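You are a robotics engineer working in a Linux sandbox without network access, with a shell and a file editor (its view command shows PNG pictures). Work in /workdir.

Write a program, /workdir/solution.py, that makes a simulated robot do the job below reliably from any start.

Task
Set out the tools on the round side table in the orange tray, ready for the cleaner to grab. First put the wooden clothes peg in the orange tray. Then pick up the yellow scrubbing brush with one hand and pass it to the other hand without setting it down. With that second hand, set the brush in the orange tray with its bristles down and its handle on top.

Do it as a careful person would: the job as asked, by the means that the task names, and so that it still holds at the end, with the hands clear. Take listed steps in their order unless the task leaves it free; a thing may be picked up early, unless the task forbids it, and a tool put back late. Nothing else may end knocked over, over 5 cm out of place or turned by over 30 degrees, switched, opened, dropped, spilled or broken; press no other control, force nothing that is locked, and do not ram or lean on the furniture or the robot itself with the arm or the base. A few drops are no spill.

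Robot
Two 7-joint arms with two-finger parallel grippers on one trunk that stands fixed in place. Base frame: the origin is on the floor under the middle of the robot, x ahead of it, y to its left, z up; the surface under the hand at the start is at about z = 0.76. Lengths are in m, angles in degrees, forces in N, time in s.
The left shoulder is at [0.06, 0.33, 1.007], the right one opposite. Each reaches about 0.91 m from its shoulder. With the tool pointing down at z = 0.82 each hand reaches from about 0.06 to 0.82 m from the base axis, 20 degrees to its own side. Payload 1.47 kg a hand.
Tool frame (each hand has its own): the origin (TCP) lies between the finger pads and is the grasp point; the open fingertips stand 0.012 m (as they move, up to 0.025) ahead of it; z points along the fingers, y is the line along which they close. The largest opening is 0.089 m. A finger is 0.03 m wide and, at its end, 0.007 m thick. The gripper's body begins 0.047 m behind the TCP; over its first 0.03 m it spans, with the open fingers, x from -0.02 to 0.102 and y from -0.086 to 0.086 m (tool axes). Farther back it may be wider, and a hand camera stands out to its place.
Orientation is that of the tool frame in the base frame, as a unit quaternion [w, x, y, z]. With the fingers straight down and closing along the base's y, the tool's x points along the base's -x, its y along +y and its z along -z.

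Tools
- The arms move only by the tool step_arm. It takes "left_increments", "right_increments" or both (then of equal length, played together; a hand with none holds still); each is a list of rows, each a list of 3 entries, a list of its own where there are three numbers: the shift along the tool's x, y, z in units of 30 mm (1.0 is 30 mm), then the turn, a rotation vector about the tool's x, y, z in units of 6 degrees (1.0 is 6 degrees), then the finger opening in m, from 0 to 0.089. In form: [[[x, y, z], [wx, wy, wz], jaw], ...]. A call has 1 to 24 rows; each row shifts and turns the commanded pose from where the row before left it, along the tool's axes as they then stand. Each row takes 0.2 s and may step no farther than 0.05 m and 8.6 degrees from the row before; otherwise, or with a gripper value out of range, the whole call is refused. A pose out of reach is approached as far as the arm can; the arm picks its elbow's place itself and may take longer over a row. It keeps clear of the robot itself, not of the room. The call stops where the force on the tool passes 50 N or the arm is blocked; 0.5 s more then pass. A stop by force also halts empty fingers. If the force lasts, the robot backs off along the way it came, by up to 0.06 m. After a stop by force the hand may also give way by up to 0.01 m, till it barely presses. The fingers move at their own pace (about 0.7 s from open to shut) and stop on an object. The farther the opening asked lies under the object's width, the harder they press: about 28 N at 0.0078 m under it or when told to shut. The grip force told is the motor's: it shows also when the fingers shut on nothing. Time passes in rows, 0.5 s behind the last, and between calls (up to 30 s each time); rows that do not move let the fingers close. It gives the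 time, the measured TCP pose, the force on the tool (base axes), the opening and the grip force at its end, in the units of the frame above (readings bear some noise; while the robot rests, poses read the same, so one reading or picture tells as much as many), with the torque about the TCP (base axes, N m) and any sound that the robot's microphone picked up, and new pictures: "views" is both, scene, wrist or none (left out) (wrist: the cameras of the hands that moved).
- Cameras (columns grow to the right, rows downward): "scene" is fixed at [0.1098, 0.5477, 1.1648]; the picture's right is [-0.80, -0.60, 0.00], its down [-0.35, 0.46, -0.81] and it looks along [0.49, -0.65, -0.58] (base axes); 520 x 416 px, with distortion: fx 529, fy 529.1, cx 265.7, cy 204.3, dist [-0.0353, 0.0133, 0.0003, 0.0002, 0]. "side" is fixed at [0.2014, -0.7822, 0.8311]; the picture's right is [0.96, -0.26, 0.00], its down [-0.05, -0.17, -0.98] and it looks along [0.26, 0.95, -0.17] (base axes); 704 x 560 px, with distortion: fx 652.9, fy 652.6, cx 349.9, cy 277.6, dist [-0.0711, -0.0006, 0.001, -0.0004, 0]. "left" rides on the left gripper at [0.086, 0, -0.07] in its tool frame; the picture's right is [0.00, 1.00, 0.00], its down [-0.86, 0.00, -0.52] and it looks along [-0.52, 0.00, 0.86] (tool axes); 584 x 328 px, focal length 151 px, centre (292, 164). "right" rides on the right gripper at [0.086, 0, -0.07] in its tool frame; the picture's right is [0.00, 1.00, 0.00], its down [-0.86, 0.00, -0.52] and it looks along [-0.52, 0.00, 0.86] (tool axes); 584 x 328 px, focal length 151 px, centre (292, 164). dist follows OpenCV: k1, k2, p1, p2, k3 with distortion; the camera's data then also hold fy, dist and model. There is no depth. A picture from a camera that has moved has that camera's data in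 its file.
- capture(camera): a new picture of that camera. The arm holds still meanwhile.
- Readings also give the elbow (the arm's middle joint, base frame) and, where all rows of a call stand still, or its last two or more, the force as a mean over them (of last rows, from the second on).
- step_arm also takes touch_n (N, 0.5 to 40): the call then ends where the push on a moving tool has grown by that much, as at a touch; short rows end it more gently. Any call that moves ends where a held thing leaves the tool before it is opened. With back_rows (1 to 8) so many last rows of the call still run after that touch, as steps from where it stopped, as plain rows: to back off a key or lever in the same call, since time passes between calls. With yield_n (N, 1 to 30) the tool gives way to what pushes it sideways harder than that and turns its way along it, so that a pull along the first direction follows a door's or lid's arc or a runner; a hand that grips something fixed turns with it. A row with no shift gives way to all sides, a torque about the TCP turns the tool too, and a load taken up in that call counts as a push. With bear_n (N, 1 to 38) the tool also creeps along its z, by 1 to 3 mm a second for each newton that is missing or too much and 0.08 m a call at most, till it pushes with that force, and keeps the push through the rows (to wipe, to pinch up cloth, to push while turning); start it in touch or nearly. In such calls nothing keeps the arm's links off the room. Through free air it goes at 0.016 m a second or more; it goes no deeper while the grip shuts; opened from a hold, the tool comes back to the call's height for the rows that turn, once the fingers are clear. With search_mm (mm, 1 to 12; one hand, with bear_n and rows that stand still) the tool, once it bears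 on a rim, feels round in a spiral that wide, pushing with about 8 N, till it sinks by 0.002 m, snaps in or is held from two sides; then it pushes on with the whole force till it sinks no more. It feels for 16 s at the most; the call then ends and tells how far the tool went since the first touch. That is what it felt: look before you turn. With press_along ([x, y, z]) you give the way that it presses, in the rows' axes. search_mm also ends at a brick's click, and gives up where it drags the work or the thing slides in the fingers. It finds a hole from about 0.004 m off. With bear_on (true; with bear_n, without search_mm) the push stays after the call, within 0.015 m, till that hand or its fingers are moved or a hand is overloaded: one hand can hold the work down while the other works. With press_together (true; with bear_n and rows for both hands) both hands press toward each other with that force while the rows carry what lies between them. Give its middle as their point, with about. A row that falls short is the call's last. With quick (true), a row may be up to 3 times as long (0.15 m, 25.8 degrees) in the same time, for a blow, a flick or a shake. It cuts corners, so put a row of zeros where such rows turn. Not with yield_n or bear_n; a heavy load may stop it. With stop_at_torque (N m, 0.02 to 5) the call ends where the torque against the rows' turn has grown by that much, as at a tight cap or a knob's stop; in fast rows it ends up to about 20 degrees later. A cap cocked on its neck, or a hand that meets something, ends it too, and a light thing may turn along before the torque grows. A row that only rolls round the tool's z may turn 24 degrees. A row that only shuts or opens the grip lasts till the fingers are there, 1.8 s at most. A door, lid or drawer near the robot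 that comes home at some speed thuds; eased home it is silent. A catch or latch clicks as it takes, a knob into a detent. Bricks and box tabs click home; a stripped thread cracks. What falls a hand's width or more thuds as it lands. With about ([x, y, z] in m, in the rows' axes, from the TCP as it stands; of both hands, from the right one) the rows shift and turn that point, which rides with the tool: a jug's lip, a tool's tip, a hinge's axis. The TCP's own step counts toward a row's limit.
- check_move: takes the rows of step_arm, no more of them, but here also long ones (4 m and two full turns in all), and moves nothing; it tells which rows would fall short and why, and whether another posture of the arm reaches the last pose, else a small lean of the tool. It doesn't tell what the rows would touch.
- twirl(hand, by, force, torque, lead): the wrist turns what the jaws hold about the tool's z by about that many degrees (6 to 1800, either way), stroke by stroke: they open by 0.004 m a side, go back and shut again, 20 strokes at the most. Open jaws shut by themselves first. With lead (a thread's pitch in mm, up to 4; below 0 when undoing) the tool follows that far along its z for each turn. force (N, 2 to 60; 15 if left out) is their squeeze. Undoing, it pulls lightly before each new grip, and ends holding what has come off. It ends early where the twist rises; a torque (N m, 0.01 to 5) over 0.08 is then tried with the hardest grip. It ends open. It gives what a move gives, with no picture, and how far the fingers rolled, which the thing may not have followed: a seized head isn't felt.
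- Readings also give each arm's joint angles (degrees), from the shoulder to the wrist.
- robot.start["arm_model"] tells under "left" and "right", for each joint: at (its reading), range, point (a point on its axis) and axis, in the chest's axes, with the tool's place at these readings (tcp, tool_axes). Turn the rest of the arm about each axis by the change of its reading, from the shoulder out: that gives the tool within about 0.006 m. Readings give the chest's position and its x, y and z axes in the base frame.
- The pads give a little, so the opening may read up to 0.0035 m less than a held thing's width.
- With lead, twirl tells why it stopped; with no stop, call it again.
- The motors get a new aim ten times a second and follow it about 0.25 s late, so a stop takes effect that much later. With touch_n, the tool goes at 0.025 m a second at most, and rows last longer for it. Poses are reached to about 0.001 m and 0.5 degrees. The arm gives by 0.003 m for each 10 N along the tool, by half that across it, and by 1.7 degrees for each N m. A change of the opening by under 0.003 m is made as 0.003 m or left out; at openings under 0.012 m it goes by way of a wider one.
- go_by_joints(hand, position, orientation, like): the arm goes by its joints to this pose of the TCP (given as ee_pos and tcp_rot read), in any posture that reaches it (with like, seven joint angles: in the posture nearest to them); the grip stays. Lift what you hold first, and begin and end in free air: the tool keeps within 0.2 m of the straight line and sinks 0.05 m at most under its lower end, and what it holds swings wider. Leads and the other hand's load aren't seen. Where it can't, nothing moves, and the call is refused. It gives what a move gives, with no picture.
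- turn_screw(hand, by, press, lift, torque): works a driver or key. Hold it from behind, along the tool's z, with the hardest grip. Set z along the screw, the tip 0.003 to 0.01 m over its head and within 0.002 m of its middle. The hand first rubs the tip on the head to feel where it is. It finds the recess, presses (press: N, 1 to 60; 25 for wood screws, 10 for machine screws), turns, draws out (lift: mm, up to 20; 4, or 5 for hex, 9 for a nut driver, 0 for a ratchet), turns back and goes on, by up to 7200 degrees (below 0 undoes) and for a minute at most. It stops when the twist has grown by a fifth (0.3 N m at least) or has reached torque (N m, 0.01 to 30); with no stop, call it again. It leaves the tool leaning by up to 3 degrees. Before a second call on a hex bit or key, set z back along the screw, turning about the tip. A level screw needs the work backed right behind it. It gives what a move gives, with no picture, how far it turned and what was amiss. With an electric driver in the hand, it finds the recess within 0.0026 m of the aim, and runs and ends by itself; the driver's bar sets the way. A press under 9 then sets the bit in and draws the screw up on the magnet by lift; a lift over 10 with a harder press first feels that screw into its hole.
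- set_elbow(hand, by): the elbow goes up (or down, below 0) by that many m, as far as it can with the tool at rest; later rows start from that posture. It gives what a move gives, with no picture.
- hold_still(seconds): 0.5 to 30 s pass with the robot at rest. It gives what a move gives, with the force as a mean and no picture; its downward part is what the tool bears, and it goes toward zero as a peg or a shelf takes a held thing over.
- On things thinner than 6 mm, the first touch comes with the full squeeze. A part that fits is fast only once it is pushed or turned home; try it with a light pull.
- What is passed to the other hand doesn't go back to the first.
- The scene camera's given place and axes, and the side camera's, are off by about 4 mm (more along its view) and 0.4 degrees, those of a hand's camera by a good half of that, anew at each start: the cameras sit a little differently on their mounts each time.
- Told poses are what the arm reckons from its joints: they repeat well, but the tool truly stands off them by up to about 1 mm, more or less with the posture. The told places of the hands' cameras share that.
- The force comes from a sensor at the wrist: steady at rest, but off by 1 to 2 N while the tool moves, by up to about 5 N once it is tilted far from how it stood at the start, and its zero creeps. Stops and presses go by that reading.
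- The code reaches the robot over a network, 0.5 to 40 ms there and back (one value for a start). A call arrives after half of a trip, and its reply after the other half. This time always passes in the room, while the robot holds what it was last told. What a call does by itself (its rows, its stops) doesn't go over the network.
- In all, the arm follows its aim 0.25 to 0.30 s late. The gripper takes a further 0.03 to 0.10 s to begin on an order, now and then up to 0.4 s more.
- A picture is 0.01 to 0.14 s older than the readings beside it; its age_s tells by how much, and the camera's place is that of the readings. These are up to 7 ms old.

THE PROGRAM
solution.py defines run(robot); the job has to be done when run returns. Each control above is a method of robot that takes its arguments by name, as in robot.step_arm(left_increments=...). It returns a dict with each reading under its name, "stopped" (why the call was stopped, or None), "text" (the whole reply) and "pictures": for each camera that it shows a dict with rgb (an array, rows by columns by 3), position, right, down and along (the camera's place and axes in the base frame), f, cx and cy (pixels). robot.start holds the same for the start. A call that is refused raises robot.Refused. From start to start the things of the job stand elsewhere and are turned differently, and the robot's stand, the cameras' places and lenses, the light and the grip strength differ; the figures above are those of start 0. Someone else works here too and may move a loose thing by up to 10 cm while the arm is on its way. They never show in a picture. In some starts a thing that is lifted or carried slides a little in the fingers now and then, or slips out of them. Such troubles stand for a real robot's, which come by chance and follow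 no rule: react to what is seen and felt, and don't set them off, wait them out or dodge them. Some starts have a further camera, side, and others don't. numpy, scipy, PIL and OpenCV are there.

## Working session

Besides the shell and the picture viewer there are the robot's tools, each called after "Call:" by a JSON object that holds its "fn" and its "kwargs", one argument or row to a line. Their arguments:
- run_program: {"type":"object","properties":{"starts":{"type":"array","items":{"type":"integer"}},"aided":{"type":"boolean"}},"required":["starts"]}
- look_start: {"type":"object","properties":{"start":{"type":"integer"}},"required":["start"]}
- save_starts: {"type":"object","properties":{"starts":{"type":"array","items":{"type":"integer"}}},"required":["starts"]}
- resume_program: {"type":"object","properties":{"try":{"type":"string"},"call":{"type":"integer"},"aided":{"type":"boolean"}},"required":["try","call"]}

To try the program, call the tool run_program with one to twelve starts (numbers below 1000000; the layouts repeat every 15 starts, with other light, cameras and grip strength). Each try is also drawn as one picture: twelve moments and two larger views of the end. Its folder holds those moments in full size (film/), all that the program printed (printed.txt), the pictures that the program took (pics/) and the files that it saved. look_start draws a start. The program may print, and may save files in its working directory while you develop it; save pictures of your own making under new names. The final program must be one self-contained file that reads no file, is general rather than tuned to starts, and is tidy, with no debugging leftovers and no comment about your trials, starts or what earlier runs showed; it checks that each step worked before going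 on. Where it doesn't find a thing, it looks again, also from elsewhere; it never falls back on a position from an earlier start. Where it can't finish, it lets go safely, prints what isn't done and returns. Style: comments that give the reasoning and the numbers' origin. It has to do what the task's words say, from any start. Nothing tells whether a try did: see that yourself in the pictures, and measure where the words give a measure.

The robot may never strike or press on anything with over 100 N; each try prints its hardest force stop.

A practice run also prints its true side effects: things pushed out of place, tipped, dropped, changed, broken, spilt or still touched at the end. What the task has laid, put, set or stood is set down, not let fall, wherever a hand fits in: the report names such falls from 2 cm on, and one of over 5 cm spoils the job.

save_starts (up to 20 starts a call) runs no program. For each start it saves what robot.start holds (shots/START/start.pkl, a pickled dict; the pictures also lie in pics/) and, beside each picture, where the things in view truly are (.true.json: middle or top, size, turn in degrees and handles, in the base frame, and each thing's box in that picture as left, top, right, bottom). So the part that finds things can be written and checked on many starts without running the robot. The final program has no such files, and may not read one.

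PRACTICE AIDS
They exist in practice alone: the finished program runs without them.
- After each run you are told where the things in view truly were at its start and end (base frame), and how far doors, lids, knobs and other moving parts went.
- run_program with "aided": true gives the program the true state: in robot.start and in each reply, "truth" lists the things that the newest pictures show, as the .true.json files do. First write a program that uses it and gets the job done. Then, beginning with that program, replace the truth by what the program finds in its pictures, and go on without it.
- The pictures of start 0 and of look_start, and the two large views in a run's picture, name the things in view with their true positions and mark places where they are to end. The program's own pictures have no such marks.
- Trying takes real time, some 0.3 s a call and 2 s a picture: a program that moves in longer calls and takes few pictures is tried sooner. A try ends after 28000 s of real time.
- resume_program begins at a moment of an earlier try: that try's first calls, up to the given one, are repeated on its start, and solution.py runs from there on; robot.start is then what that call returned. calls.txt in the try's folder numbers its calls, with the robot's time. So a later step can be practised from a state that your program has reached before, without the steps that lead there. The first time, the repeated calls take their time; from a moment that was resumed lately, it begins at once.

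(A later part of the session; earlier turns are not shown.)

View /workdir/dev/m1.png

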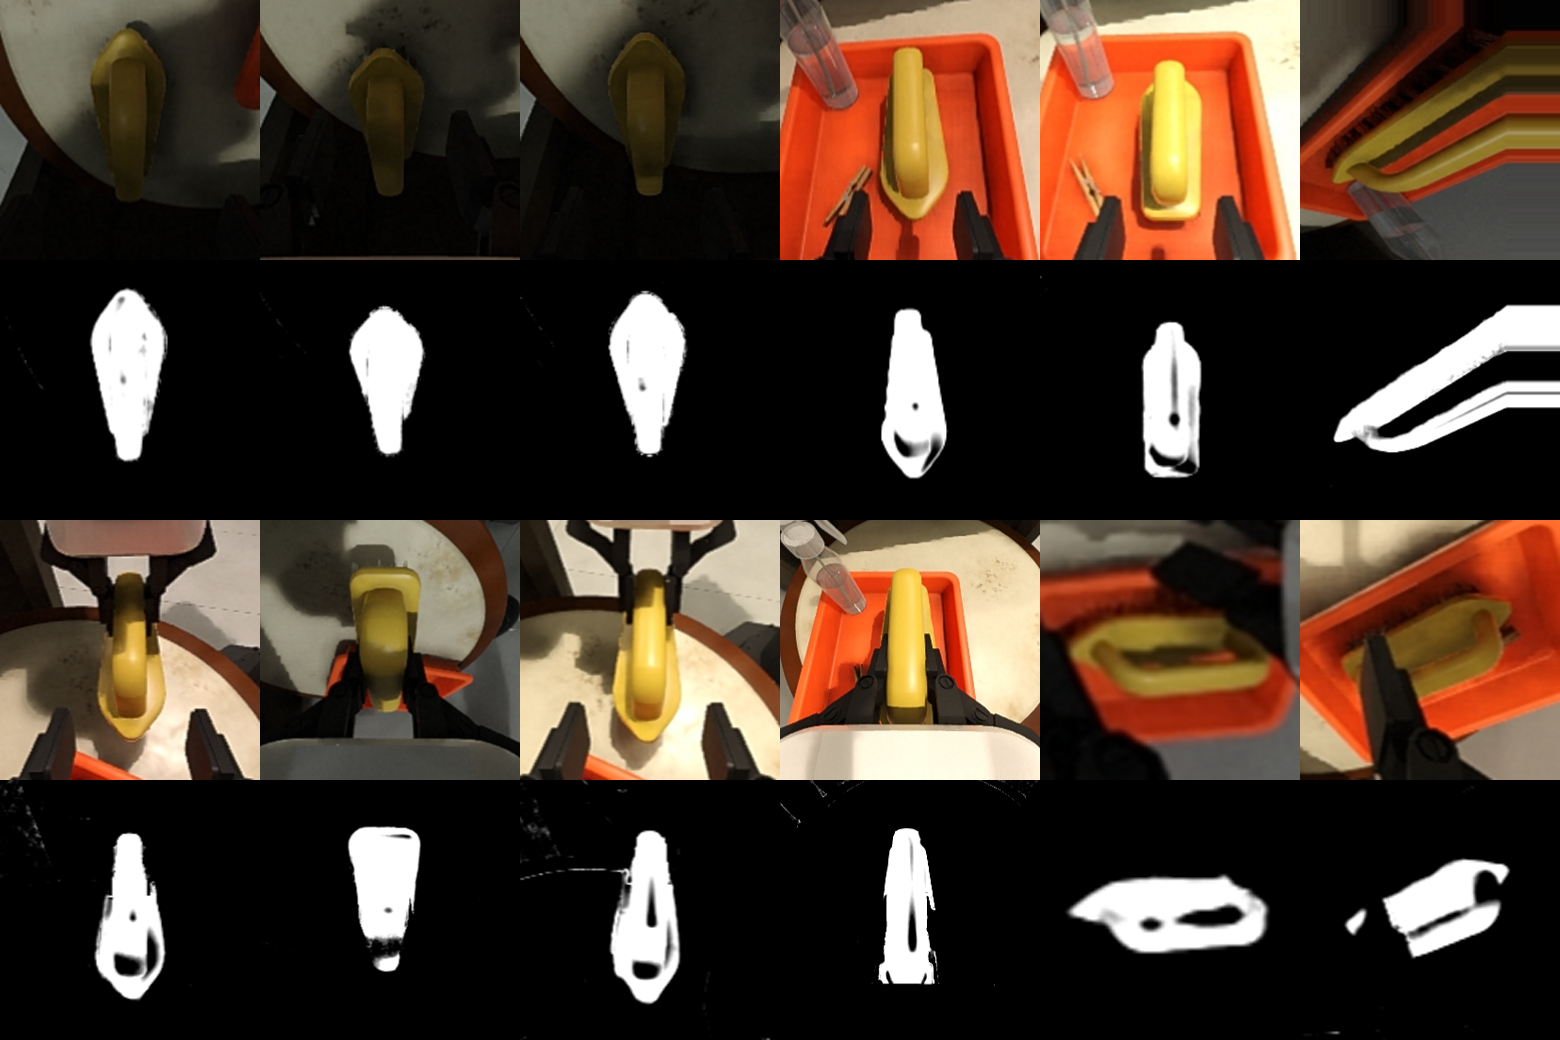

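```bash
cd /workdir && ls && wc -l src/*.py dev/*.py && cat src/a_geom.py src/c_move.py
```

```text
dev
pics
runs
shots
solution.py
src
start0
  187 src/a_geom.py
  351 src/b_see.py
   79 src/c_move.py
  219 src/d_plan.py
  312 src/e_job.py
   33 dev/base.py
   33 dev/col.py
   25 dev/ev.py
   26 dev/evpeg.py
   27 dev/exp1.py
   58 dev/fitshape.py
   20 dev/grip.py
   70 dev/hooks.py
   28 dev/lib.py
   10 dev/lst.py
   13 dev/mont.py
   31 dev/room.py
   23 dev/summ.py
   20 dev/t.py
   29 dev/tunepeg.py
   30 dev/tunepeg2.py
   24 dev/vw.py
 1648 total
import heapq
from collections import namedtuple
from contextlib import contextmanager
from itertools import islice, product

import cv2
import numpy as np
from scipy.optimize import least_squares, minimize
from scipy.spatial.transform import Rotation

HANDS = ("left", "right")
UP = np.array([0.0, 0.0, 1.0])

# ---------------------------------------------------------------------------
# Sizes (m). They were measured on the furniture, the tools and the gripper.
# Where anything stands is always found in the pictures.
# ---------------------------------------------------------------------------
TABLE_Z = 0.521                         # top of the round side table
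TABLE_R, INLAY_R = 0.279, 0.250         # its wooden edge and its pale inlay
INLAY_COLOUR = np.array([1.075, 1.036, 0.89])    # red, green and blue over their mean
TRAY_RIM = np.array([0.135, 0.114])     # half sizes of the tray's rim
TRAY_FLOOR = np.array([0.113, 0.092])   # half sizes of its floor
TRAY_H, FLOOR_Z = 0.045, TABLE_Z + 0.003
BOTTLE_R, BOTTLE_H = 0.0215, 0.185
PEG_L, PEG_W, PEG_H = 0.072, 0.012, 0.010
# The brush's frame: origin under the middle of the bristles, x to the pointed
# nose, z up to the handle. BAR is the middle of the handle's straight part.
BAR = np.array([-0.009, 0.0, 0.075])
BAR_W = 0.0255
SIDE_ROLL = 112                         # toppled, it lies on its plate's edge and its handle


def unit(v):
    return v / np.linalg.norm(v, axis=-1, keepdims=True)


def turn(axis, degrees):
    return Rotation.from_euler(axis, degrees, degrees=True).as_matrix()


def angle_of(rotation):
    return np.degrees(np.arccos(np.clip((np.trace(rotation) - 1) / 2, -1, 1)))


def heading(vector):
    return np.degrees(np.arctan2(vector[1], vector[0]))


def wrap(degrees, low=-180.0, span=360.0):
    return (degrees - low) % span + low


def ramp(x, zero, one):
    return np.clip((x - zero) / (one - zero), 0.0, 1.0)


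class Pose:
    """A place p and axes R (columns); `a @ b` chains poses, a(x) maps points."""

    def __init__(self, p=(0, 0, 0), R=np.eye(3)):
        self.p, self.R = np.array(p, float), np.array(R, float)

    def __matmul__(self, other):
        return Pose(self(other.p), self.R @ other.R)

    def __call__(self, points):
        return np.asarray(points, float) @ self.R.T + self.p

    def local(self, points):
        return (np.asarray(points, float) - self.p) @ self.R

    def inverse(self):
        return Pose(-self.p @ self.R, self.R.T)

    def moved(self, shift):
        return Pose(self.p + shift, self.R)

    def yaw(self):
        return heading(self.R[:, 0])

    def tilt(self):
        return np.degrees(np.arccos(np.clip(self.R[2, 2], -1, 1)))


def flat_pose(x, y, z, yaw):
    return Pose((x, y, z), turn("z", yaw))


class Shape:
    """A union of capsules: segments from a to b with radii r."""

    def __init__(self, a, b, r):
        self.a, self.b, self.r = np.array(a, float), np.array(b, float), np.array(r, float)

    @staticmethod
    def chains(*chains):
        """Each chain is (radius, point, point, ...)."""
        rows = [(a, b, r) for r, *points in chains for a, b in zip(points, points[1:])]
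        return Shape(*zip(*rows))

    def __add__(self, other):
        return Shape(np.vstack([self.a, other.a]), np.vstack([self.b, other.b]), np.r_[self.r, other.r])

    def at(self, pose):
        return Shape(pose(self.a), pose(self.b), self.r)

    def balls(self):
        """Centres and radii of balls, no more than a radius apart, that fill it."""
        counts = np.ceil(np.linalg.norm(self.b - self.a, axis=1) / np.maximum(self.r, 0.007)).astype(int) + 1
        centres = [np.linspace(a, b, n) for a, b, n in zip(self.a, self.b, counts)]
        return np.vstack(centres), np.repeat(self.r, counts)

    def distance(self, points):
        """From each point to the surface (below 0 inside)."""
        e = self.b - self.a
        along = points @ e.T - (self.a * e).sum(1)
        square = (points ** 2).sum(1)[:, None] - 2 * points @ self.a.T + (self.a ** 2).sum(1)
        length = np.maximum((e * e).sum(1), 1e-12)
        t = np.clip(along / length, 0, 1)
        return (np.sqrt(np.maximum(square - 2 * t * along + t * t * length, 0)) - self.r).min(1)

    def misses(self, origin, rays):
        """By how much each unit ray misses each capsule, and how far along the ray."""
        a, e = self.a - origin, self.b - self.a
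        ad, ed = rays @ a.T, rays @ e.T
        aa, ae, ee = (a * a).sum(1) - ad ** 2, (a * e).sum(1) - ad * ed, (e * e).sum(1) - ed ** 2
        t = np.clip(-ae / np.maximum(ee, 1e-12), 0, 1)
        return np.sqrt(np.maximum(aa + 2 * t * ae + t * t * ee, 0)) - self.r, ad + t * ed

    def miss(self, origin, rays):
        return self.misses(origin, rays)[0].min(1)


def mirrored(*chains):
    return [(r, *[(x, s * y, z) for x, y, z in points]) for s in (1, -1) for r, *points in chains]


# The brush's yellow part, fitted to its outline: the plate's edge and filling,
# and the loop, whose oval section is two tubes side by side.
BRUSH_YELLOW = Shape.chains(*mirrored(
    (0.007, (0.074, 0, 0.028), (0.074, 0.005, 0.028), (0.044, 0.0255, 0.028),
     (-0.074, 0.0172, 0.028), (-0.074, 0, 0.028)),
    (0.007, (0.054, 0.015, 0.028), (-0.074, 0.010, 0.028)),
    (0.007, (0.074, 0.005, 0.028), (-0.074, 0.003, 0.028)),
    (0.009, (0.054, 0.0038, 0.036), (0.048, 0.0038, 0.064), (0.0347, 0.0038, 0.075),
     (-0.0528, 0.0038, 0.075), (-0.0652, 0.0038, 0.066), (-0.0663, 0.0038, 0.036))))
BRUSH = BRUSH_YELLOW + Shape.chains(*mirrored(
    (0.009, (0.060, 0.003, 0.009), (0.042, 0.020, 0.009), (-0.068, 0.014, 0.009), (-0.068, 0, 0.009))))
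PEG = Shape.chains((PEG_W / 2, (-0.030, 0, 0), (0.030, 0, 0)))


def tip_reach(jaw):
    """How far the fingertips stand ahead of the TCP: the linkage swings on an arc."""
    return float(np.interp(jaw, (0.03, 0.045, 0.06, 0.072, 0.089), (0.025, 0.0235, 0.021, 0.018, 0.0124)))


def finger_shape(jaw):
    tip, pad = tip_reach(jaw), jaw / 2
    return Shape.chains(*mirrored(
        *[(0.004, (x, pad + 0.004, tip - 0.004), (x, pad + 0.004, tip - 0.040)) for x in (-0.012, 0, 0.012)],
        (0.006, (0, pad + 0.007, tip - 0.015), (0, pad + 0.007, tip - 0.040))))


def body_shape(jaw):
    """The rest of a hand in its tool frame: linkage, housing, flange, camera and back plate."""
    root = (0, jaw / 2 + 0.008, tip_reach(jaw) - 0.046)
    knuckle = (0, 0.047 + 0.385 * jaw, -0.040 - 0.29 * jaw)
    return Shape.chains(
        *mirrored((0.008, root, knuckle, (0, 0.044, -0.080)), (0.012, root, (0, 0.018, -0.055))),
        *[(0.012, (x, -0.041, -0.058), (x, 0.041, -0.058)) for x in (-0.010, 0.018)],
        *[(0.030, (0.005, -0.024, z), (0.005, 0.024, z)) for z in (-0.082, -0.108)],
        (0.037, (0, -0.012, -0.135), (0, 0.012, -0.135)),
        (0.044, (0, 0, -0.160), (0, 0, -0.260)),
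        (0.014, (0, -0.048, -0.165), (0, 0.048, -0.165)),
        (0.020, (0.093, -0.003, -0.081), (0.093, 0.003, -0.081)),
        (0.007, (0.080, 0, -0.090), (0.035, 0, -0.122)),
        *[(0.015, (-0.042, -0.008, z), (-0.042, 0.008, z)) for z in (-0.093, -0.108)])


def hand_shape(jaw):
    return finger_shape(jaw) + body_shape(jaw)


def box_distance(points, half, radius=0.0):
    """Signed distance to a box with rounded corners, in as many dimensions as `half` has."""
    d = np.abs(points) - half + radius
    return np.linalg.norm(np.maximum(d, 0), axis=-1) + np.minimum(d.max(-1), 0) - radius


# ---------------------------------------------------------------------------
# Moving
# ---------------------------------------------------------------------------
class Setback(Exception):
    """A step didn't work out; the job carries on from how things then stand."""


def down(yaw, pitch=0.0, roll=0.0):
    """Tool axes with the fingers down and the camera's side towards `yaw`. The hand
    leans sideways by `roll`, and to the camera's side by `pitch`."""
    return turn("z", yaw) @ turn("x", 180 + roll) @ turn("y", -pitch)


def lean_and_yaw(R):
    """Tool axes as a turn about the vertical, followed by a lean (a rotation vector)."""
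    axis = np.cross(-UP, R[:, 2])
    lean = axis / max(np.linalg.norm(axis), 1e-9) * np.arccos(np.clip(-R[2, 2], -1, 1))
    return lean, heading(Rotation.from_rotvec(-lean).apply(R[:, 0]))


def glide(a, b, wrist_end=None, step=0.025):
    """Poses from a (left out) to b, one for each row, turning the way that doesn't pass the yaw
    `wrist_end`, else the short way. A row may turn by 8.6 degrees; these turn by 7 at most."""
    (lean_a, yaw_a), (lean_b, yaw_b) = lean_and_yaw(a.R), lean_and_yaw(b.R)
    swing = wrap(yaw_b - yaw_a) if wrist_end is None else wrap(yaw_b, wrist_end) - wrap(yaw_a, wrist_end)
    turning = np.hypot(swing, np.degrees(np.linalg.norm(lean_b - lean_a))) * 1.1
    count = int(np.ceil(max(np.linalg.norm(b.p - a.p) / step, turning / 7, 1)))
    return [Pose(a.p + t * (b.p - a.p),
                 Rotation.from_rotvec(lean_a + t * (lean_b - lean_a)).as_matrix() @ down(yaw_a + t * swing))
            for t in np.arange(1, count + 1) / count]


class Arms:
    """The robot's calls in terms of poses."""

    def __init__(self, robot):
        self.robot, self.reading = robot, robot.start
        self.jaw = {hand: min(self.width(hand), 0.089) for hand in HANDS}

    def tool(self, hand):
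        w, *xyz = self.reading[hand + "_tcp_rot"]
        return Pose(self.reading[hand + "_ee_pos"], Rotation.from_quat([*xyz, w]).as_matrix())

    def width(self, hand):
        return max(float(self.reading[hand + "_grip_width"]), 0.0)

    def shape(self, hand):
        return hand_shape(self.width(hand)).at(self.tool(hand))

    def picture(self, hand):
        return self.robot.capture(camera=hand)["pictures"][hand]

    def rows(self, hand, path):
        """In step_arm's units: 30 mm and 6 degrees."""
        steps = [a.inverse() @ b for a, b in zip([self.tool(hand), *path], path)]
        return [[(s.p / 0.03).tolist(), (Rotation.from_matrix(s.R).as_rotvec(degrees=True) / 6).tolist(),
                 float(self.jaw[hand])] for s in steps]

    def reaches(self, hand, path):
        picks = np.unique(np.linspace(0, len(path) - 1, 24).round().astype(int))
        reply = self.robot.check_move(**{hand + "_increments": self.rows(hand, [path[k] for k in picks])})
        return "every row is in reach" in reply["text"]

    def follow(self, hand, path, **guard):
        """Goes along the path; False where the robot stopped or fell short."""
        for first in range(0, len(path), 24):
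            part = path[first:first + 24]
            self.reading = self.robot.step_arm(**{hand + "_increments": self.rows(hand, part)}, **guard)
            lag = part[-1].inverse() @ self.tool(hand)
            if self.reading["stopped"] or np.linalg.norm(lag.p) > 0.005 or angle_of(lag.R) > 3:
                return False
        return True

    def grip(self, hand, jaw):
        """Such a row lasts till the fingers are there."""
        self.jaw[hand] = jaw
        self.follow(hand, [self.tool(hand)])
```

```bash
cd /workdir && cat src/b_see.py
```

```text
# ---------------------------------------------------------------------------
# Seeing
# ---------------------------------------------------------------------------
# The least that counts as seen. A brush in plain view matches about 0.9. A peg scores
# 0.6 and more; the table's wooden edge and other look-alikes stay under 0.35.
BRUSH_MATCH, PEG_SCORE = 0.6, 0.45


class View:
    """One picture of a hand camera, its colour classes and what the robot hides in it."""

    def __init__(self, hand, picture, robot_shape, gains=(1, 1, 1)):
        self.hand, self.robot = hand, robot_shape
        self.origin = np.array(picture["position"], float)
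        self.axes = np.array([picture["right"], picture["down"], picture["along"]], float)
        self.f, self.middle = picture["f"], np.array([picture["cx"], picture["cy"]])
        self.rgb = cv2.GaussianBlur(np.asarray(picture["rgb"], np.float32)[..., :3] / 255, (0, 0), 0.6)
        self.classify(gains)

    def classify(self, gains):
        """Soft masks by hue and saturation, which hardly change in shadow.

        The camera's tone curve adds 10 degrees of hue from black to white, and 5 more where
        red is clipped. Without that the hues are: tray 7-14, the table's edge 20-26,
        peg 28-36, brush 38-48. The inlay's saturation stays under 0.35.
        """
        hue, self.sat, _ = cv2.split(cv2.cvtColor(self.rgb * np.float32(gains), cv2.COLOR_RGB2HSV))
        self.val = self.rgb.max(-1)
        self.hue = hue = wrap(hue, -60) - 10 * (self.val - 0.5) - 5 * ramp(self.val, 0.97, 1.0)
        lit = ramp(self.val, 0.05, 0.09)
        self.orange = lit * ramp(hue, -5, 2) * ramp(hue, 20, 16) * ramp(self.sat, 0.50, 0.64)
        self.brown = lit * ramp(hue, 15, 19) * ramp(hue, 31, 27) * ramp(self.sat, 0.40, 0.55)
        # Shadows and bristles take on colour from their surroundings, so dark pixels need more of it.
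        vivid = self.sat + 0.3 * (np.minimum(self.val, 0.65) - 0.5)
        # Where the table's edge blurs into the inlay, hue times colourfulness stays under about 11.
        self.wood = (lit * ramp(hue - 3 * ramp(self.val, 0.3, 0.1), 25, 29) * ramp(hue, 42, 37)
                     * ramp(vivid * hue, 10, 14))
        # The tray's strong colour bleeds into a thin thing, so in there all that is duller counts.
        self.dull = lit * np.maximum(ramp(hue, 15, 20), ramp(self.sat, 0.76, 0.64))
        self.yellow = lit * ramp(hue, 33, 39) * ramp(hue, 66, 58) * ramp(vivid, 0.42, 0.58)

    def white_balance(self, table):
        """Channel gains that give the table's inlay its own cream colour; None if little of it shows."""
        points = grid(table, INLAY_R, 0.01, TABLE_Z).reshape(-1, 3)
        points = points[np.linalg.norm(points - table, axis=1) < INLAY_R - 0.015]
        colours = self.sample(self.rgb, points[~self.hidden(points, self.robot, 0.005)])
        top, low = colours.max(1), colours.min(1)
        colours = colours[(low > 0.55 * top) & (top > 0.12) & (top < 0.95)]
        if len(colours) < 100:
            return None
        colours = colours[colours.max(1) >= np.percentile(colours.max(1), 60)]
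        return INLAY_COLOUR / np.median(colours / colours.mean(1, keepdims=True), axis=0)

    def project(self, points):
        """Pixels of points; those behind the camera land outside the picture."""
        q = (points - self.origin) @ self.axes.T
        return self.middle + self.f * np.clip(q[..., :2] / np.maximum(q[..., 2:], 1e-6), -5, 5)

    def rays(self, pixels):
        return unit(np.c_[(pixels - self.middle) / self.f, np.ones(len(pixels))] @ self.axes)

    def on_plane(self, rays, z):
        return self.origin + rays * ((z - self.origin[2]) / np.minimum(rays[:, 2:], -1e-3))

    def sample(self, image, points):
        """The image's values at a list or a grid of points; 0 outside the picture."""
        pixels = self.project(points).astype(np.float32)
        if pixels.ndim == 2:
            return self.sample(image, points[:, None])[:, 0] if len(points) else image[0, :0]
        return cv2.remap(np.float32(image), pixels[..., 0], pixels[..., 1], cv2.INTER_LINEAR)

    def hidden(self, points, shape, margin=0.002):
        """Whether the shape stands between the camera and each point."""
        offsets = points.reshape(-1, 3) - self.origin
        ranges = np.linalg.norm(offsets, axis=1, keepdims=True)
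        miss, depth = shape.misses(self.origin, offsets / ranges)
        # A hand camera sits inside its own housing, which hides nothing.
        return ((miss < margin) & (depth > 0.035) & (depth < ranges)).any(1).reshape(points.shape[:-1])

    def outline(self, mask, most=160):
        """Rays through the edge of a soft mask, leaving out the picture's border."""
        x, y, w, h = cv2.boundingRect((mask > 0.5).astype(np.uint8))
        if w == 0:
            return np.zeros((0, 3))
        x, y = max(x - 2, 0), max(y - 2, 0)
        fine = cv2.resize(mask[y:y + h + 4, x:x + w + 4], None, fx=3, fy=3) > 0.5
        contours, _ = cv2.findContours(fine.astype(np.uint8), cv2.RETR_EXTERNAL, cv2.CHAIN_APPROX_NONE)
        # Holes are mostly highlights, and short contours are grain.
        longest = max(len(c) for c in contours)
        pixels = np.vstack([c[:, 0] for c in contours if len(c) >= 0.1 * longest]) / 3 - 1 / 3 + (x, y)
        pixels = pixels[((pixels > 1) & (pixels < np.array(mask.shape[::-1]) - 2)).all(1)]
        return self.rays(pixels[::len(pixels) // most + 1]) if len(pixels) else np.zeros((0, 3))

    def blobs(self, image, centre, reach, z, least_area):
        """The image with only those patches left that lie near `centre` at height z and are
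        big enough (area as seen from the camera), and the rays through their middles."""
        count, labels, stats, middles = cv2.connectedComponentsWithStats((image > 0.5).astype(np.uint8))
        rays = self.rays(np.nan_to_num(middles))
        places = self.on_plane(rays, z)
        # A pixel at angle a from the optical axis covers cos(a)^3 / f^2 of solid angle.
        areas = (stats[:, cv2.CC_STAT_AREA] * (rays @ self.axes[2]) ** 3
                 * ((places - self.origin) ** 2).sum(1) / self.f ** 2)
        keep = (np.linalg.norm(places[:, :2] - centre[:2], axis=1) < reach) & (areas > least_area)
        keep[0] = False
        near = cv2.dilate(keep[labels].astype(np.uint8), np.ones((3, 3), np.uint8))
        return image * near, places[keep], areas[keep]


def grid(centre, half, step, z):
    ticks = np.arange(-round(half / step), round(half / step) + 1) * step
    x, y = np.meshgrid(centre[0] + ticks, centre[1] + ticks)
    return np.stack([x, y, np.full_like(x, z)], -1)


def find_table(views):
    """The middle of the table's top, or None: where a brown ring surrounds a pale one."""
    points = grid((0.6, 0.0), 0.6, 0.004, TABLE_Z)     # all the floor plan that the arms reach
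    radius = np.linalg.norm(grid((0, 0), 0.3, 0.004, 0), axis=-1)
    edge = ((radius > INLAY_R) & (radius < TABLE_R - 0.008)).astype(np.float32)
    beside = ((radius > INLAY_R - 0.028) & (radius < INLAY_R)).astype(np.float32)
    kernel = edge / edge.sum() - beside / beside.sum()
    score = sum(cv2.filter2D(view.sample(view.brown, points), -1, kernel, borderType=cv2.BORDER_CONSTANT)
                for view in views)
    best = np.unravel_index(score.argmax(), score.shape)
    return points[best] if score[best] > 0.1 * len(views) else None


def fit(residuals, start, scale=0.0015, steps=25):
    """Robust least squares; edges that something else cuts off count as outliers."""
    return least_squares(lambda q: residuals(q) / scale, start, loss="cauchy", max_nfev=steps,
                         ftol=1e-4, xtol=1e-4, x_scale="jac")


def tray_miss(view, rays, tray):
    """By how much rays miss the tray: it is the hull of its rim, its lip and its foot."""
    levels = ((TRAY_H - 0.002, TRAY_RIM), (TRAY_H - 0.008, TRAY_RIM), (0.001, TRAY_FLOOR + 0.002))
    gaps = [box_distance(tray.local(view.on_plane(rays, TABLE_Z + z))[:, :2], half, 0.02) for z, half in levels]
    return np.min(gaps, axis=0)


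def find_tray(views, table, known=None):
    """The tray's pose, or None, from the outline of the large orange patches.

    A known pose stands unless another is plainly better: hands often hide much of the outline.
    """
    edges, guesses = [], []
    for view in views:
        mask, places, areas = view.blobs(view.orange, table, TABLE_R, TABLE_Z + TRAY_H / 2, 0.004)
        rays = view.outline(mask)
        if len(rays) > 30:
            edges.append((view, rays[~view.hidden(view.on_plane(rays, TABLE_Z + TRAY_H), view.robot, 0.005)]))
            guesses.append((areas.max(), places[areas.argmax()]))
    if not edges:
        return None

    def gaps(q):
        return np.concatenate([tray_miss(view, rays, flat_pose(q[0], q[1], TABLE_Z, q[2]))
                               for view, rays in edges])

    guess = max(guesses, key=lambda g: g[0])[1]
    rough = min((fit(gaps, (*guess[:2], yaw), 0.006) for yaw in range(0, 180, 30)), key=lambda f: f.cost)
    q = fit(gaps, rough.x).x
    share = np.mean(np.abs(gaps(q)) < 0.004)
    if known is not None and np.mean(np.abs(gaps((*known.p[:2], known.yaw()))) < 0.010) > share - 0.2:
        return known
    return flat_pose(q[0], q[1], TABLE_Z, q[2]) if share > 0.4 else None


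def find_bottle(views, tray):
    """The foot of the clear bottle in the tray, or None: it pales the orange behind it."""
    spots = grid((0, 0), 0.11, 0.005, FLOOR_Z - TABLE_Z).reshape(-1, 3)
    spots = tray(spots[box_distance(spots[:, :2], TRAY_FLOOR) < -0.012])
    bottles = Shape(spots + BOTTLE_R * UP, spots + 0.10 * UP, np.full(len(spots), BOTTLE_R))
    score = np.zeros(len(spots))
    for view in views:
        points = grid((0, 0), 0.135, 0.006, TRAY_H).reshape(-1, 3)
        points = tray(points[box_distance(points[:, :2], TRAY_RIM, 0.02) < -0.006])
        points = points[~view.hidden(points, view.robot, 0.006)]
        if len(points) == 0:
            continue
        pale = ramp(view.sat, 0.72, 0.6) * ramp(view.hue, 24, 20) * ramp(view.val, 0.12, 0.2)
        votes = view.sample(pale - view.orange, points)
        score += votes @ (bottles.misses(view.origin, unit(points - view.origin))[0] < 0)
    return spots[score.argmax()] if score.max() > 20 else None


def bottle_shape(foot):
    """Generous: its spray head may point any way."""
    return Shape.chains((BOTTLE_R + 0.004, foot, foot + 0.12 * UP), (0.04, foot + 0.14 * UP, foot + (BOTTLE_H - 0.025) * UP))


def ground_under(point, tray):
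    return FLOOR_Z if box_distance(tray.local(point)[:2], TRAY_FLOOR) < 0 else TABLE_Z


def brush_edges(views, centre, reach):
    """Per view the rays along the brush's yellow outline, and places to start fitting from."""
    edges, guesses = [], []
    for view in views:
        mask, places, areas = view.blobs(view.yellow, centre, reach, centre[2], 0.0004)
        rays = view.outline(mask)
        if len(rays):
            # Where a finger cuts the outline off, it isn't the brush's own.
            far = view.origin + rays * np.linalg.norm(centre - view.origin)
            rays = rays[~view.hidden(far, view.robot, 0.002)]
        if len(rays) > 25:
            edges.append((view, rays))
            guesses.append((areas.sum(), np.average(places, axis=0, weights=areas)))
    return edges, [place for _, place in sorted(guesses, key=lambda g: -g[0])]


def brush_gaps(edges, pose):
    shape = BRUSH_YELLOW.at(pose)
    return np.concatenate([shape.miss(view.origin, rays) for view, rays in edges])


def brush_match(edges, pose):
    """The share of the outline that the pose explains to 4 mm."""
    return np.mean(np.abs(brush_gaps(edges, pose)) < 0.004)


def resting_brush(x, y, z, yaw, roll):
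    """The brush with its plate's middle over (x, y), rolled about its length, lying on height z."""
    R = turn("z", yaw) @ turn("x", roll)
    shape = BRUSH.at(Pose(R=R))
    lowest = (np.minimum(shape.a[:, 2], shape.b[:, 2]) - shape.r).min()
    return Pose(np.array([x, y, 0]) - R[:, 2] * (0.045, 0.045, 0) + (z - lowest) * UP, R)


def find_brush(views, table, tray):
    """The pose of the brush at rest and how well it matches, or (None, 0)."""
    edges, guesses = brush_edges(views, table + 0.05 * UP, TABLE_R + 0.04)
    if not edges:
        return None, 0.0
    z = ground_under(guesses[0], tray)
    thinned = [(view, rays[::3]) for view, rays in edges]
    tries = []
    for roll in (0, SIDE_ROLL, -SIDE_ROLL):
        def gaps(q, some=thinned):
            return brush_gaps(some, resting_brush(q[0], q[1], z, q[2], roll))

        rough = sorted((fit(gaps, (*guesses[0][:2], yaw), 0.005, 10) for yaw in range(0, 360, 45)),
                       key=lambda f: f.cost)
        best = min((fit(lambda q: gaps(q, edges), f.x) for f in rough[:3]), key=lambda f: f.cost)
        tries.append((best.cost, resting_brush(best.x[0], best.x[1], z, best.x[2], roll)))
        if brush_match(edges, tries[0][1]) > 0.85:      # plainly upright
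            break
    pose = min(tries, key=lambda t: t[0])[1]
    return pose, brush_match(edges, pose)


def refit_brush(views, pose):
    """The brush's pose after a shift and turn on the table from `pose`, and how well it matches."""
    edges, _ = brush_edges(views, pose((0, 0, 0.05)), 0.15)
    if not edges:
        return pose, 0.0

    def shifted(q):
        return Pose(pose.p + (q[0], q[1], 0), turn("z", q[2]) @ pose.R)

    best = shifted(fit(lambda q: brush_gaps(edges, shifted(q)), (0, 0, 0), 0.003).x)
    return best, brush_match(edges, best)


def find_held_brush(views, tool, hold):
    """The brush's pose in the tool's frame, starting from `hold`, and how well it matches.

    It can slide and swing between the pads, but they keep its handle in their middle plane.
    """
    edges, _ = brush_edges(views, (tool @ hold)((0, 0, 0.05)), 0.15)
    if not edges:
        return hold, 0.0

    def held(q):
        return Pose(q[:3], Rotation.from_rotvec(q[3:], degrees=True).as_matrix()) @ hold

    def gaps(q):
        pose = held(q)
        off_plane = pose([BAR - (0.04, 0, 0), BAR + (0.04, 0, 0)])[:, 1]
        # The last terms lean on the old hold, where the pictures leave something open.
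        return np.r_[brush_gaps(edges, tool @ pose), np.repeat(off_plane, 60), 0.3 * q[:3], 0.0003 * q[3:]]

    rough = [fit(gaps, (0, 0, 0, 0, swing, 0), 0.005, 12) for swing in (0, -20, 20)]
    pose = held(fit(gaps, min(rough, key=lambda f: f.cost).x).x)
    return pose, brush_match(edges, tool @ pose)


def peg_template(yaw, shift=(0, 0)):
    """Weights on a 2 mm grid for the peg itself and for a band around it. The band counts
    double beyond the ends, which tells a peg from a piece of a long edge."""
    offsets = ((grid((0, 0), 0.062, 0.002, 0) - (*shift, 0)) @ turn("z", yaw))[..., :2]
    gap = box_distance(offsets, np.array([PEG_L, PEG_W]) / 2)
    bar, band = ramp(gap, 0.0015, -0.0015), ramp(gap, 0.003, 0.006) * ramp(gap, 0.016, 0.013)
    ends = ramp(box_distance(np.abs(offsets) - (0.053, 0), np.array([0.008, 0.006])), 0.0015, -0.0015)
    return np.float32(bar / bar.sum()), np.float32(band / band.sum() + 0.7 * ends / ends.sum())


def wood_map(views, points, covers, tray):
    """How much each of a grid of points looks like wood, and how far that can be told."""
    coarse = points[::2, ::2]
    from_floor = box_distance(tray.local(points)[..., :2], TRAY_FLOOR)
    covered = covers.distance(coarse.reshape(-1, 3)).reshape(coarse.shape[:2]) < 0.004
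    wood, seen, near = np.zeros((3, *points.shape[:2]))
    for view in views:
        at_rim = view.on_plane(unit(coarse.reshape(-1, 3) - view.origin), TABLE_Z + TRAY_H)
        over_rim = box_distance(tray.local(at_rim)[:, :2], TRAY_RIM, 0.02).reshape(coarse.shape[:2])
        behind_wall = np.where(from_floor[::2, ::2] < 0, over_rim > -0.012, over_rim < 0.003)
        free = ~view.hidden(coarse, view.robot + covers, 0.005) & ~behind_wall & ~covered
        free = np.kron(free, np.ones((2, 2)))[:len(points), :len(points)]
        # From 0.42 m on the peg is under 4 pixels wide and blurs into its ground.
        sharp = (0.42 ** 2 / ((points - view.origin) ** 2).sum(-1)) ** 2
        weight = sharp * free * view.sample(ramp(view.val, 0.05, 0.11), points)
        wood += weight * np.where(from_floor < 0, view.sample(view.dull, points), view.sample(view.wood, points))
        seen, near = seen + weight, near + sharp
    # The spring and the gap between the peg's tails are filled in.
    wood = cv2.morphologyEx(np.float32(wood / np.maximum(seen, 1)), cv2.MORPH_CLOSE, np.ones((5, 5), np.uint8))
    # Only a close view gets the benefit of the doubt for what is hidden or in deep shadow.
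    return wood, np.float32(np.max([wood, ramp(seen, 0, 1), ramp(near, 6, 2)], axis=0))


def find_peg(views, centre, reach, covers, tray):
    """The best pose for a lying peg within reach of centre, and its score (1 is perfect).

    The pictures are laid flat at the height of the peg's middle and searched for a bar of wood
    colour that has none around it. `covers` is what may hide the table, beside the hands.
    """
    points = grid(centre, reach + 0.064, 0.002, TABLE_Z + PEG_H / 2)
    points[box_distance(tray.local(points)[..., :2], TRAY_FLOOR) < 0, 2] += FLOOR_Z - TABLE_Z
    wood, known = wood_map(views, points, covers, tray)

    def score(template, total):
        bar, band = template
        return (total(wood, bar) - total(wood, band)) / np.maximum(total(known, bar), 0.67)

    def everywhere(image, weights):
        return cv2.filter2D(image, -1, weights, borderType=cv2.BORDER_CONSTANT)

    def at_best(image, weights):
        return (image[row - 31:row + 32, column - 31:column + 32] * weights).sum()

    allowed = np.linalg.norm(points[..., :2] - centre[:2], axis=-1) < reach
    maps = np.where(allowed, [score(peg_template(yaw), everywhere) for yaw in range(0, 180, 10)], -9)
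    k, row, column = np.unravel_index(maps.argmax(), maps.shape)
    start = np.array([0, 0, 10 * k])        # mm, mm, degrees
    best = minimize(lambda q: -score(peg_template(q[2], np.clip(q[:2], -6, 6) / 1000), at_best), start,
                    method="Nelder-Mead",
                    options={"initial_simplex": start + np.diag([2, 2, 4, 0])[:, :3], "xatol": 0.1, "fatol": 1e-3})
    x, y, z = points[row, column] + (*np.clip(best.x[:2], -6, 6) / 1000, 0)
    return flat_pose(x, y, z, best.x[2]), -best.fun
```

```bash
cd /workdir && cat src/d_plan.py
```

```text
# ---------------------------------------------------------------------------
# What is where, and ways that keep clear of it
# ---------------------------------------------------------------------------
# The counter overhangs the side table. Its boxes are given from the floor under the
# table's middle, with x towards the counter, whose edge runs at 45 degrees to the robot.
ROOM_AXES = turn("z", -45)
FURNITURE = np.array([
    [(0.087, -0.390, 0.735), (0.900, 0.390, 0.760)],       # the counter's top
    [(0.126, -0.350, 0.670), (0.900, 0.350, 0.760)],       # its apron
    [(0.126, -0.330, 0.000), (0.190, -0.275, 0.760)],      # its front legs
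    [(0.126, 0.275, 0.000), (0.190, 0.330, 0.760)],
    [(-0.900, 0.340, 0.000), (0.900, 0.900, 2.000)]])      # the wall
ROOMY = 0.010       # room to spare beyond the margins; the cameras place things to about 0.003

# From the arm's joints: where the elbows tend to stand over the table, and the yaw at
# which the camera then faces the forearm. There the last joint's range ends.
ELBOW = {"left": (0.32, 0.45, 1.02), "right": (0.32, -0.45, 1.00)}
WRIST_END = {"left": 105, "right": 262}

# A way in: from `entry` the tool goes straight to `goal`, with the fingers `jaw` apart.
Dock = namedtuple("Dock", "cost entry goal jaw")


def other(hand):
    return HANDS[hand == "left"]


class Thing:
    def __init__(self, name, shape):
        self.name, self.shape = name, shape
        self.pose, self.seen = None, False      # where it last lay; whether the last look showed it
        self.hand = self.hold = self.width = None       # its holder, its pose in that tool's frame
        self.placed = self.checked = False


class Scene:
    """What the pictures have shown so far."""

    def __init__(self, arms):
        self.arms = arms
        self.table = self.tray = self.bottle = None
        self.things = self.peg, self.brush = Thing("peg", PEG), Thing("brush", BRUSH)
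        self.gains = {}

    def load(self, hand):
        return next((thing for thing in self.things if thing.hand == hand), None)

    def pose_of(self, thing):
        return self.arms.tool(thing.hand) @ thing.hold if thing.hand else thing.pose

    def covers(self):
        """What may hide the peg, beside the hands."""
        shapes = [] if self.bottle is None else [bottle_shape(self.bottle)]
        if self.pose_of(self.brush) is not None:
            shapes.append(BRUSH.at(self.pose_of(self.brush)))
        return sum(shapes, Shape.chains((0, (0, 0, 0), (0, 0, 0))))

    def views(self, *hands):
        robot = self.arms.shape("left") + self.arms.shape("right")
        views = [View(hand, self.arms.picture(hand), robot, self.gains.get(hand, (1, 1, 1))) for hand in hands]
        if self.table is None:
            self.table = find_table(views)
        for view in views:
            if self.table is not None and view.hand not in self.gains:
                gains = view.white_balance(self.table)
                if gains is not None:
                    self.gains[view.hand] = gains
                    view.classify(gains)
        return views

    def look(self, *hands):
        """Takes in all that these hands' cameras show. What they don't show is taken to be where it was."""
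        views = self.views(*hands)
        if self.table is None:
            return
        tray = find_tray(views, self.table, self.tray)
        if tray is not None and (tray is not self.tray or self.bottle is None):
            self.tray, self.bottle = tray, find_bottle(views, tray)
        if self.tray is None:
            return
        brush, peg = self.brush, self.peg
        if brush.hand:
            hold, match = find_held_brush(views, self.arms.tool(brush.hand), brush.hold)
            brush.seen = match > BRUSH_MATCH
            brush.hold = hold if brush.seen else brush.hold
        else:
            pose, match = find_brush(views, self.table, self.tray)
            brush.seen = match > BRUSH_MATCH
            brush.pose = pose if brush.seen else brush.pose
        if not peg.hand:
            pose, score = find_peg(views, self.table, TABLE_R, self.covers(), self.tray)
            peg.seen = score > PEG_SCORE
            peg.pose = pose if peg.seen else peg.pose

    def still_there(self, hand, thing):
        """Whether a close look shows the thing within 6 mm and 8 degrees of where it lay."""
        views = self.views(hand)
        if thing is self.peg:
            pose, score = find_peg(views, thing.pose.p, 0.03, self.covers(), self.tray)
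            seen = score > PEG_SCORE
        else:
            pose, match = refit_brush(views, thing.pose)
            seen = match > BRUSH_MATCH
        return seen and alike(pose, thing.pose, 0.006, 8)

    def gaps(self, hand, points):
        """From each point to the nearest thing that the hand mustn't touch, less a margin for that thing."""
        local = (points - self.table * (1, 1, 0)) @ ROOM_AXES
        gaps = [box_distance(local - (low + high) / 2, (high - low) / 2) - 0.008 for low, high in FURNITURE]
        if self.tray is not None:
            local = self.tray.local(points)
            wall = np.array([TRAY_RIM[0] - TRAY_FLOOR[0], TRAY_H]) / 2      # half its section, flare included
            section = np.c_[box_distance(local[:, :2], TRAY_FLOOR, 0.01), local[:, 2]]
            gaps.append(box_distance(section - wall, wall) - 0.002)
        if self.bottle is not None:
            gaps.append(bottle_shape(self.bottle).distance(points) - 0.008)     # hard to see, easy to knock over
        rest = self.arms.shape(other(hand))
        for thing in self.things:
            if thing.hand != hand and self.pose_of(thing) is not None:
                rest += thing.shape.at(self.pose_of(thing))
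        return np.min([*gaps, rest.distance(points) - 0.002], axis=0)


def alike(a, b, metres, degrees):
    """Whether two poses of a long thing agree, whichever end of it counts as the front."""
    return np.linalg.norm(a.p - b.p) < metres and abs(wrap(a.yaw() - b.yaw(), -90, 180)) < degrees


def arm_balls(hand, pose):
    """The wrist's housing and the forearm: they begin 0.247 behind the TCP, 0.076 towards the elbow."""
    towards = unit(pose.local(ELBOW[hand]) * (1, 1, 0) + 1e-9)
    wrist = pose(0.076 * towards + (0, 0, -0.247))
    return wrist + np.outer((0, 0.06, 0.12, 0.18, 0.24), unit(ELBOW[hand] - wrist)), (0.062, 0.055, 0.05, 0.05, 0.05)


def wrist_cost(hand, pose):
    """Next to nothing, but near the end of the last joint's range."""
    spare = abs(wrap(lean_and_yaw(pose.R)[1] - WRIST_END[hand]))
    return np.inf if spare < 10 else 3 * ramp(spare, 35, 10)


class Mover:
    """Plans and makes the hands' moves through free air."""

    def __init__(self, arms, scene):
        self.arms, self.scene = arms, scene

    def body(self, hand, jaw=None):
        """The hand and what it holds, as balls in the tool's frame."""
        shape, load = hand_shape(self.arms.width(hand) if jaw is None else jaw), self.scene.load(hand)
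        return (shape + load.shape.at(load.hold) if load else shape).balls()

    def clearance(self, hand, poses, body):
        arm = [arm_balls(hand, pose) for pose in poses]
        points = np.vstack([pose(body[0]) for pose in poses] + [centres for centres, _ in arm])
        radii = np.concatenate([body[1]] * len(poses) + [radii for _, radii in arm])
        # Fingers and loads are meant to come close to the table, so it only mustn't be cut into.
        depth = (points[:, 2] - radii).min() - TABLE_Z
        return min((self.scene.gaps(hand, points) - radii).min(), depth if depth < -0.002 else np.inf)

    def route(self, hand, goal):
        """The shortest clear path, or None. It may rise, and draw away from the counter, at either end."""
        start, body = self.arms.tool(hand), self.body(hand)

        def exits(end):
            """Poses near an end, each with the room that the rest of the way has to keep."""
            near = min(self.clearance(hand, [end], body), ROOMY) - 0.002
            found = [(end, near)]
            for up, away in product((0, 0.02, 0.045, 0.09, 0.16, 0.25), (0, 0.06, 0.14)):
                via = end.moved(up * UP - away * ROOM_AXES[:, 0])
                if up + away and self.clearance(hand, [via], body) >= ROOMY \
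                        and self.clearance(hand, glide(end, via, step=0.015), body) >= near:
                    found.append((via, ROOMY - 0.002))
            return found

        def length(pair):
            (a, room_a), (b, room_b) = pair
            legs = np.linalg.norm(np.diff([start.p, a.p, b.p, goal.p], axis=0), axis=1)
            # A tight spot is better left by an exit than by the whole way being as tight.
            return legs.sum() + 10 * (ROOMY - min(room_a, room_b)) * min(legs[1] / 0.1, 1)

        for (a, room_a), (b, room_b) in sorted(product(exits(start), exits(goal)), key=length):
            middle = glide(a, b, WRIST_END[hand])
            if self.clearance(hand, middle, body) >= min(room_a, room_b):
                return (glide(start, a) if a is not start else []) + middle + (glide(b, goal) if b is not goal else [])
        return None

    def best_docks(self, hand, docks):
        """The clear docks, the cheapest first, where lack of room costs too."""
        docks, bodies = list(docks), {}
        queue = [(dock.cost + wrist_cost(hand, dock.goal), False, k) for k, dock in enumerate(docks)]
        heapq.heapify(queue)
        while queue and queue[0][0] < np.inf:
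            cost, rated, k = heapq.heappop(queue)
            dock = docks[k]
            if rated:
                yield dock
                continue
            if dock.jaw not in bodies:
                bodies[dock.jaw] = self.body(hand, dock.jaw)
            room = self.clearance(hand, [dock.entry, *glide(dock.entry, dock.goal)], bodies[dock.jaw])
            if room >= 0:
                heapq.heappush(queue, (cost + 6 * ramp(room, ROOMY, 0) ** 2, True, k))

    def approach(self, hand, docks):
        """Goes to the entry of the best dock that there is a way to, and returns that dock."""
        for dock in islice(self.best_docks(hand, docks), 20):
            path = self.route(hand, dock.entry)
            if path and self.arms.reaches(hand, path + [dock.goal]):
                if not self.arms.follow(hand, path):
                    raise Setback(f"the {hand} hand stopped on its way")
                return dock
        raise Setback(f"the {hand} hand finds no clear way")

    def travel(self, hand, *poses):
        """Goes to the first of these poses that it can."""
        self.approach(hand, [Dock(k, pose, pose, self.arms.width(hand)) for k, pose in enumerate(poses)])
```

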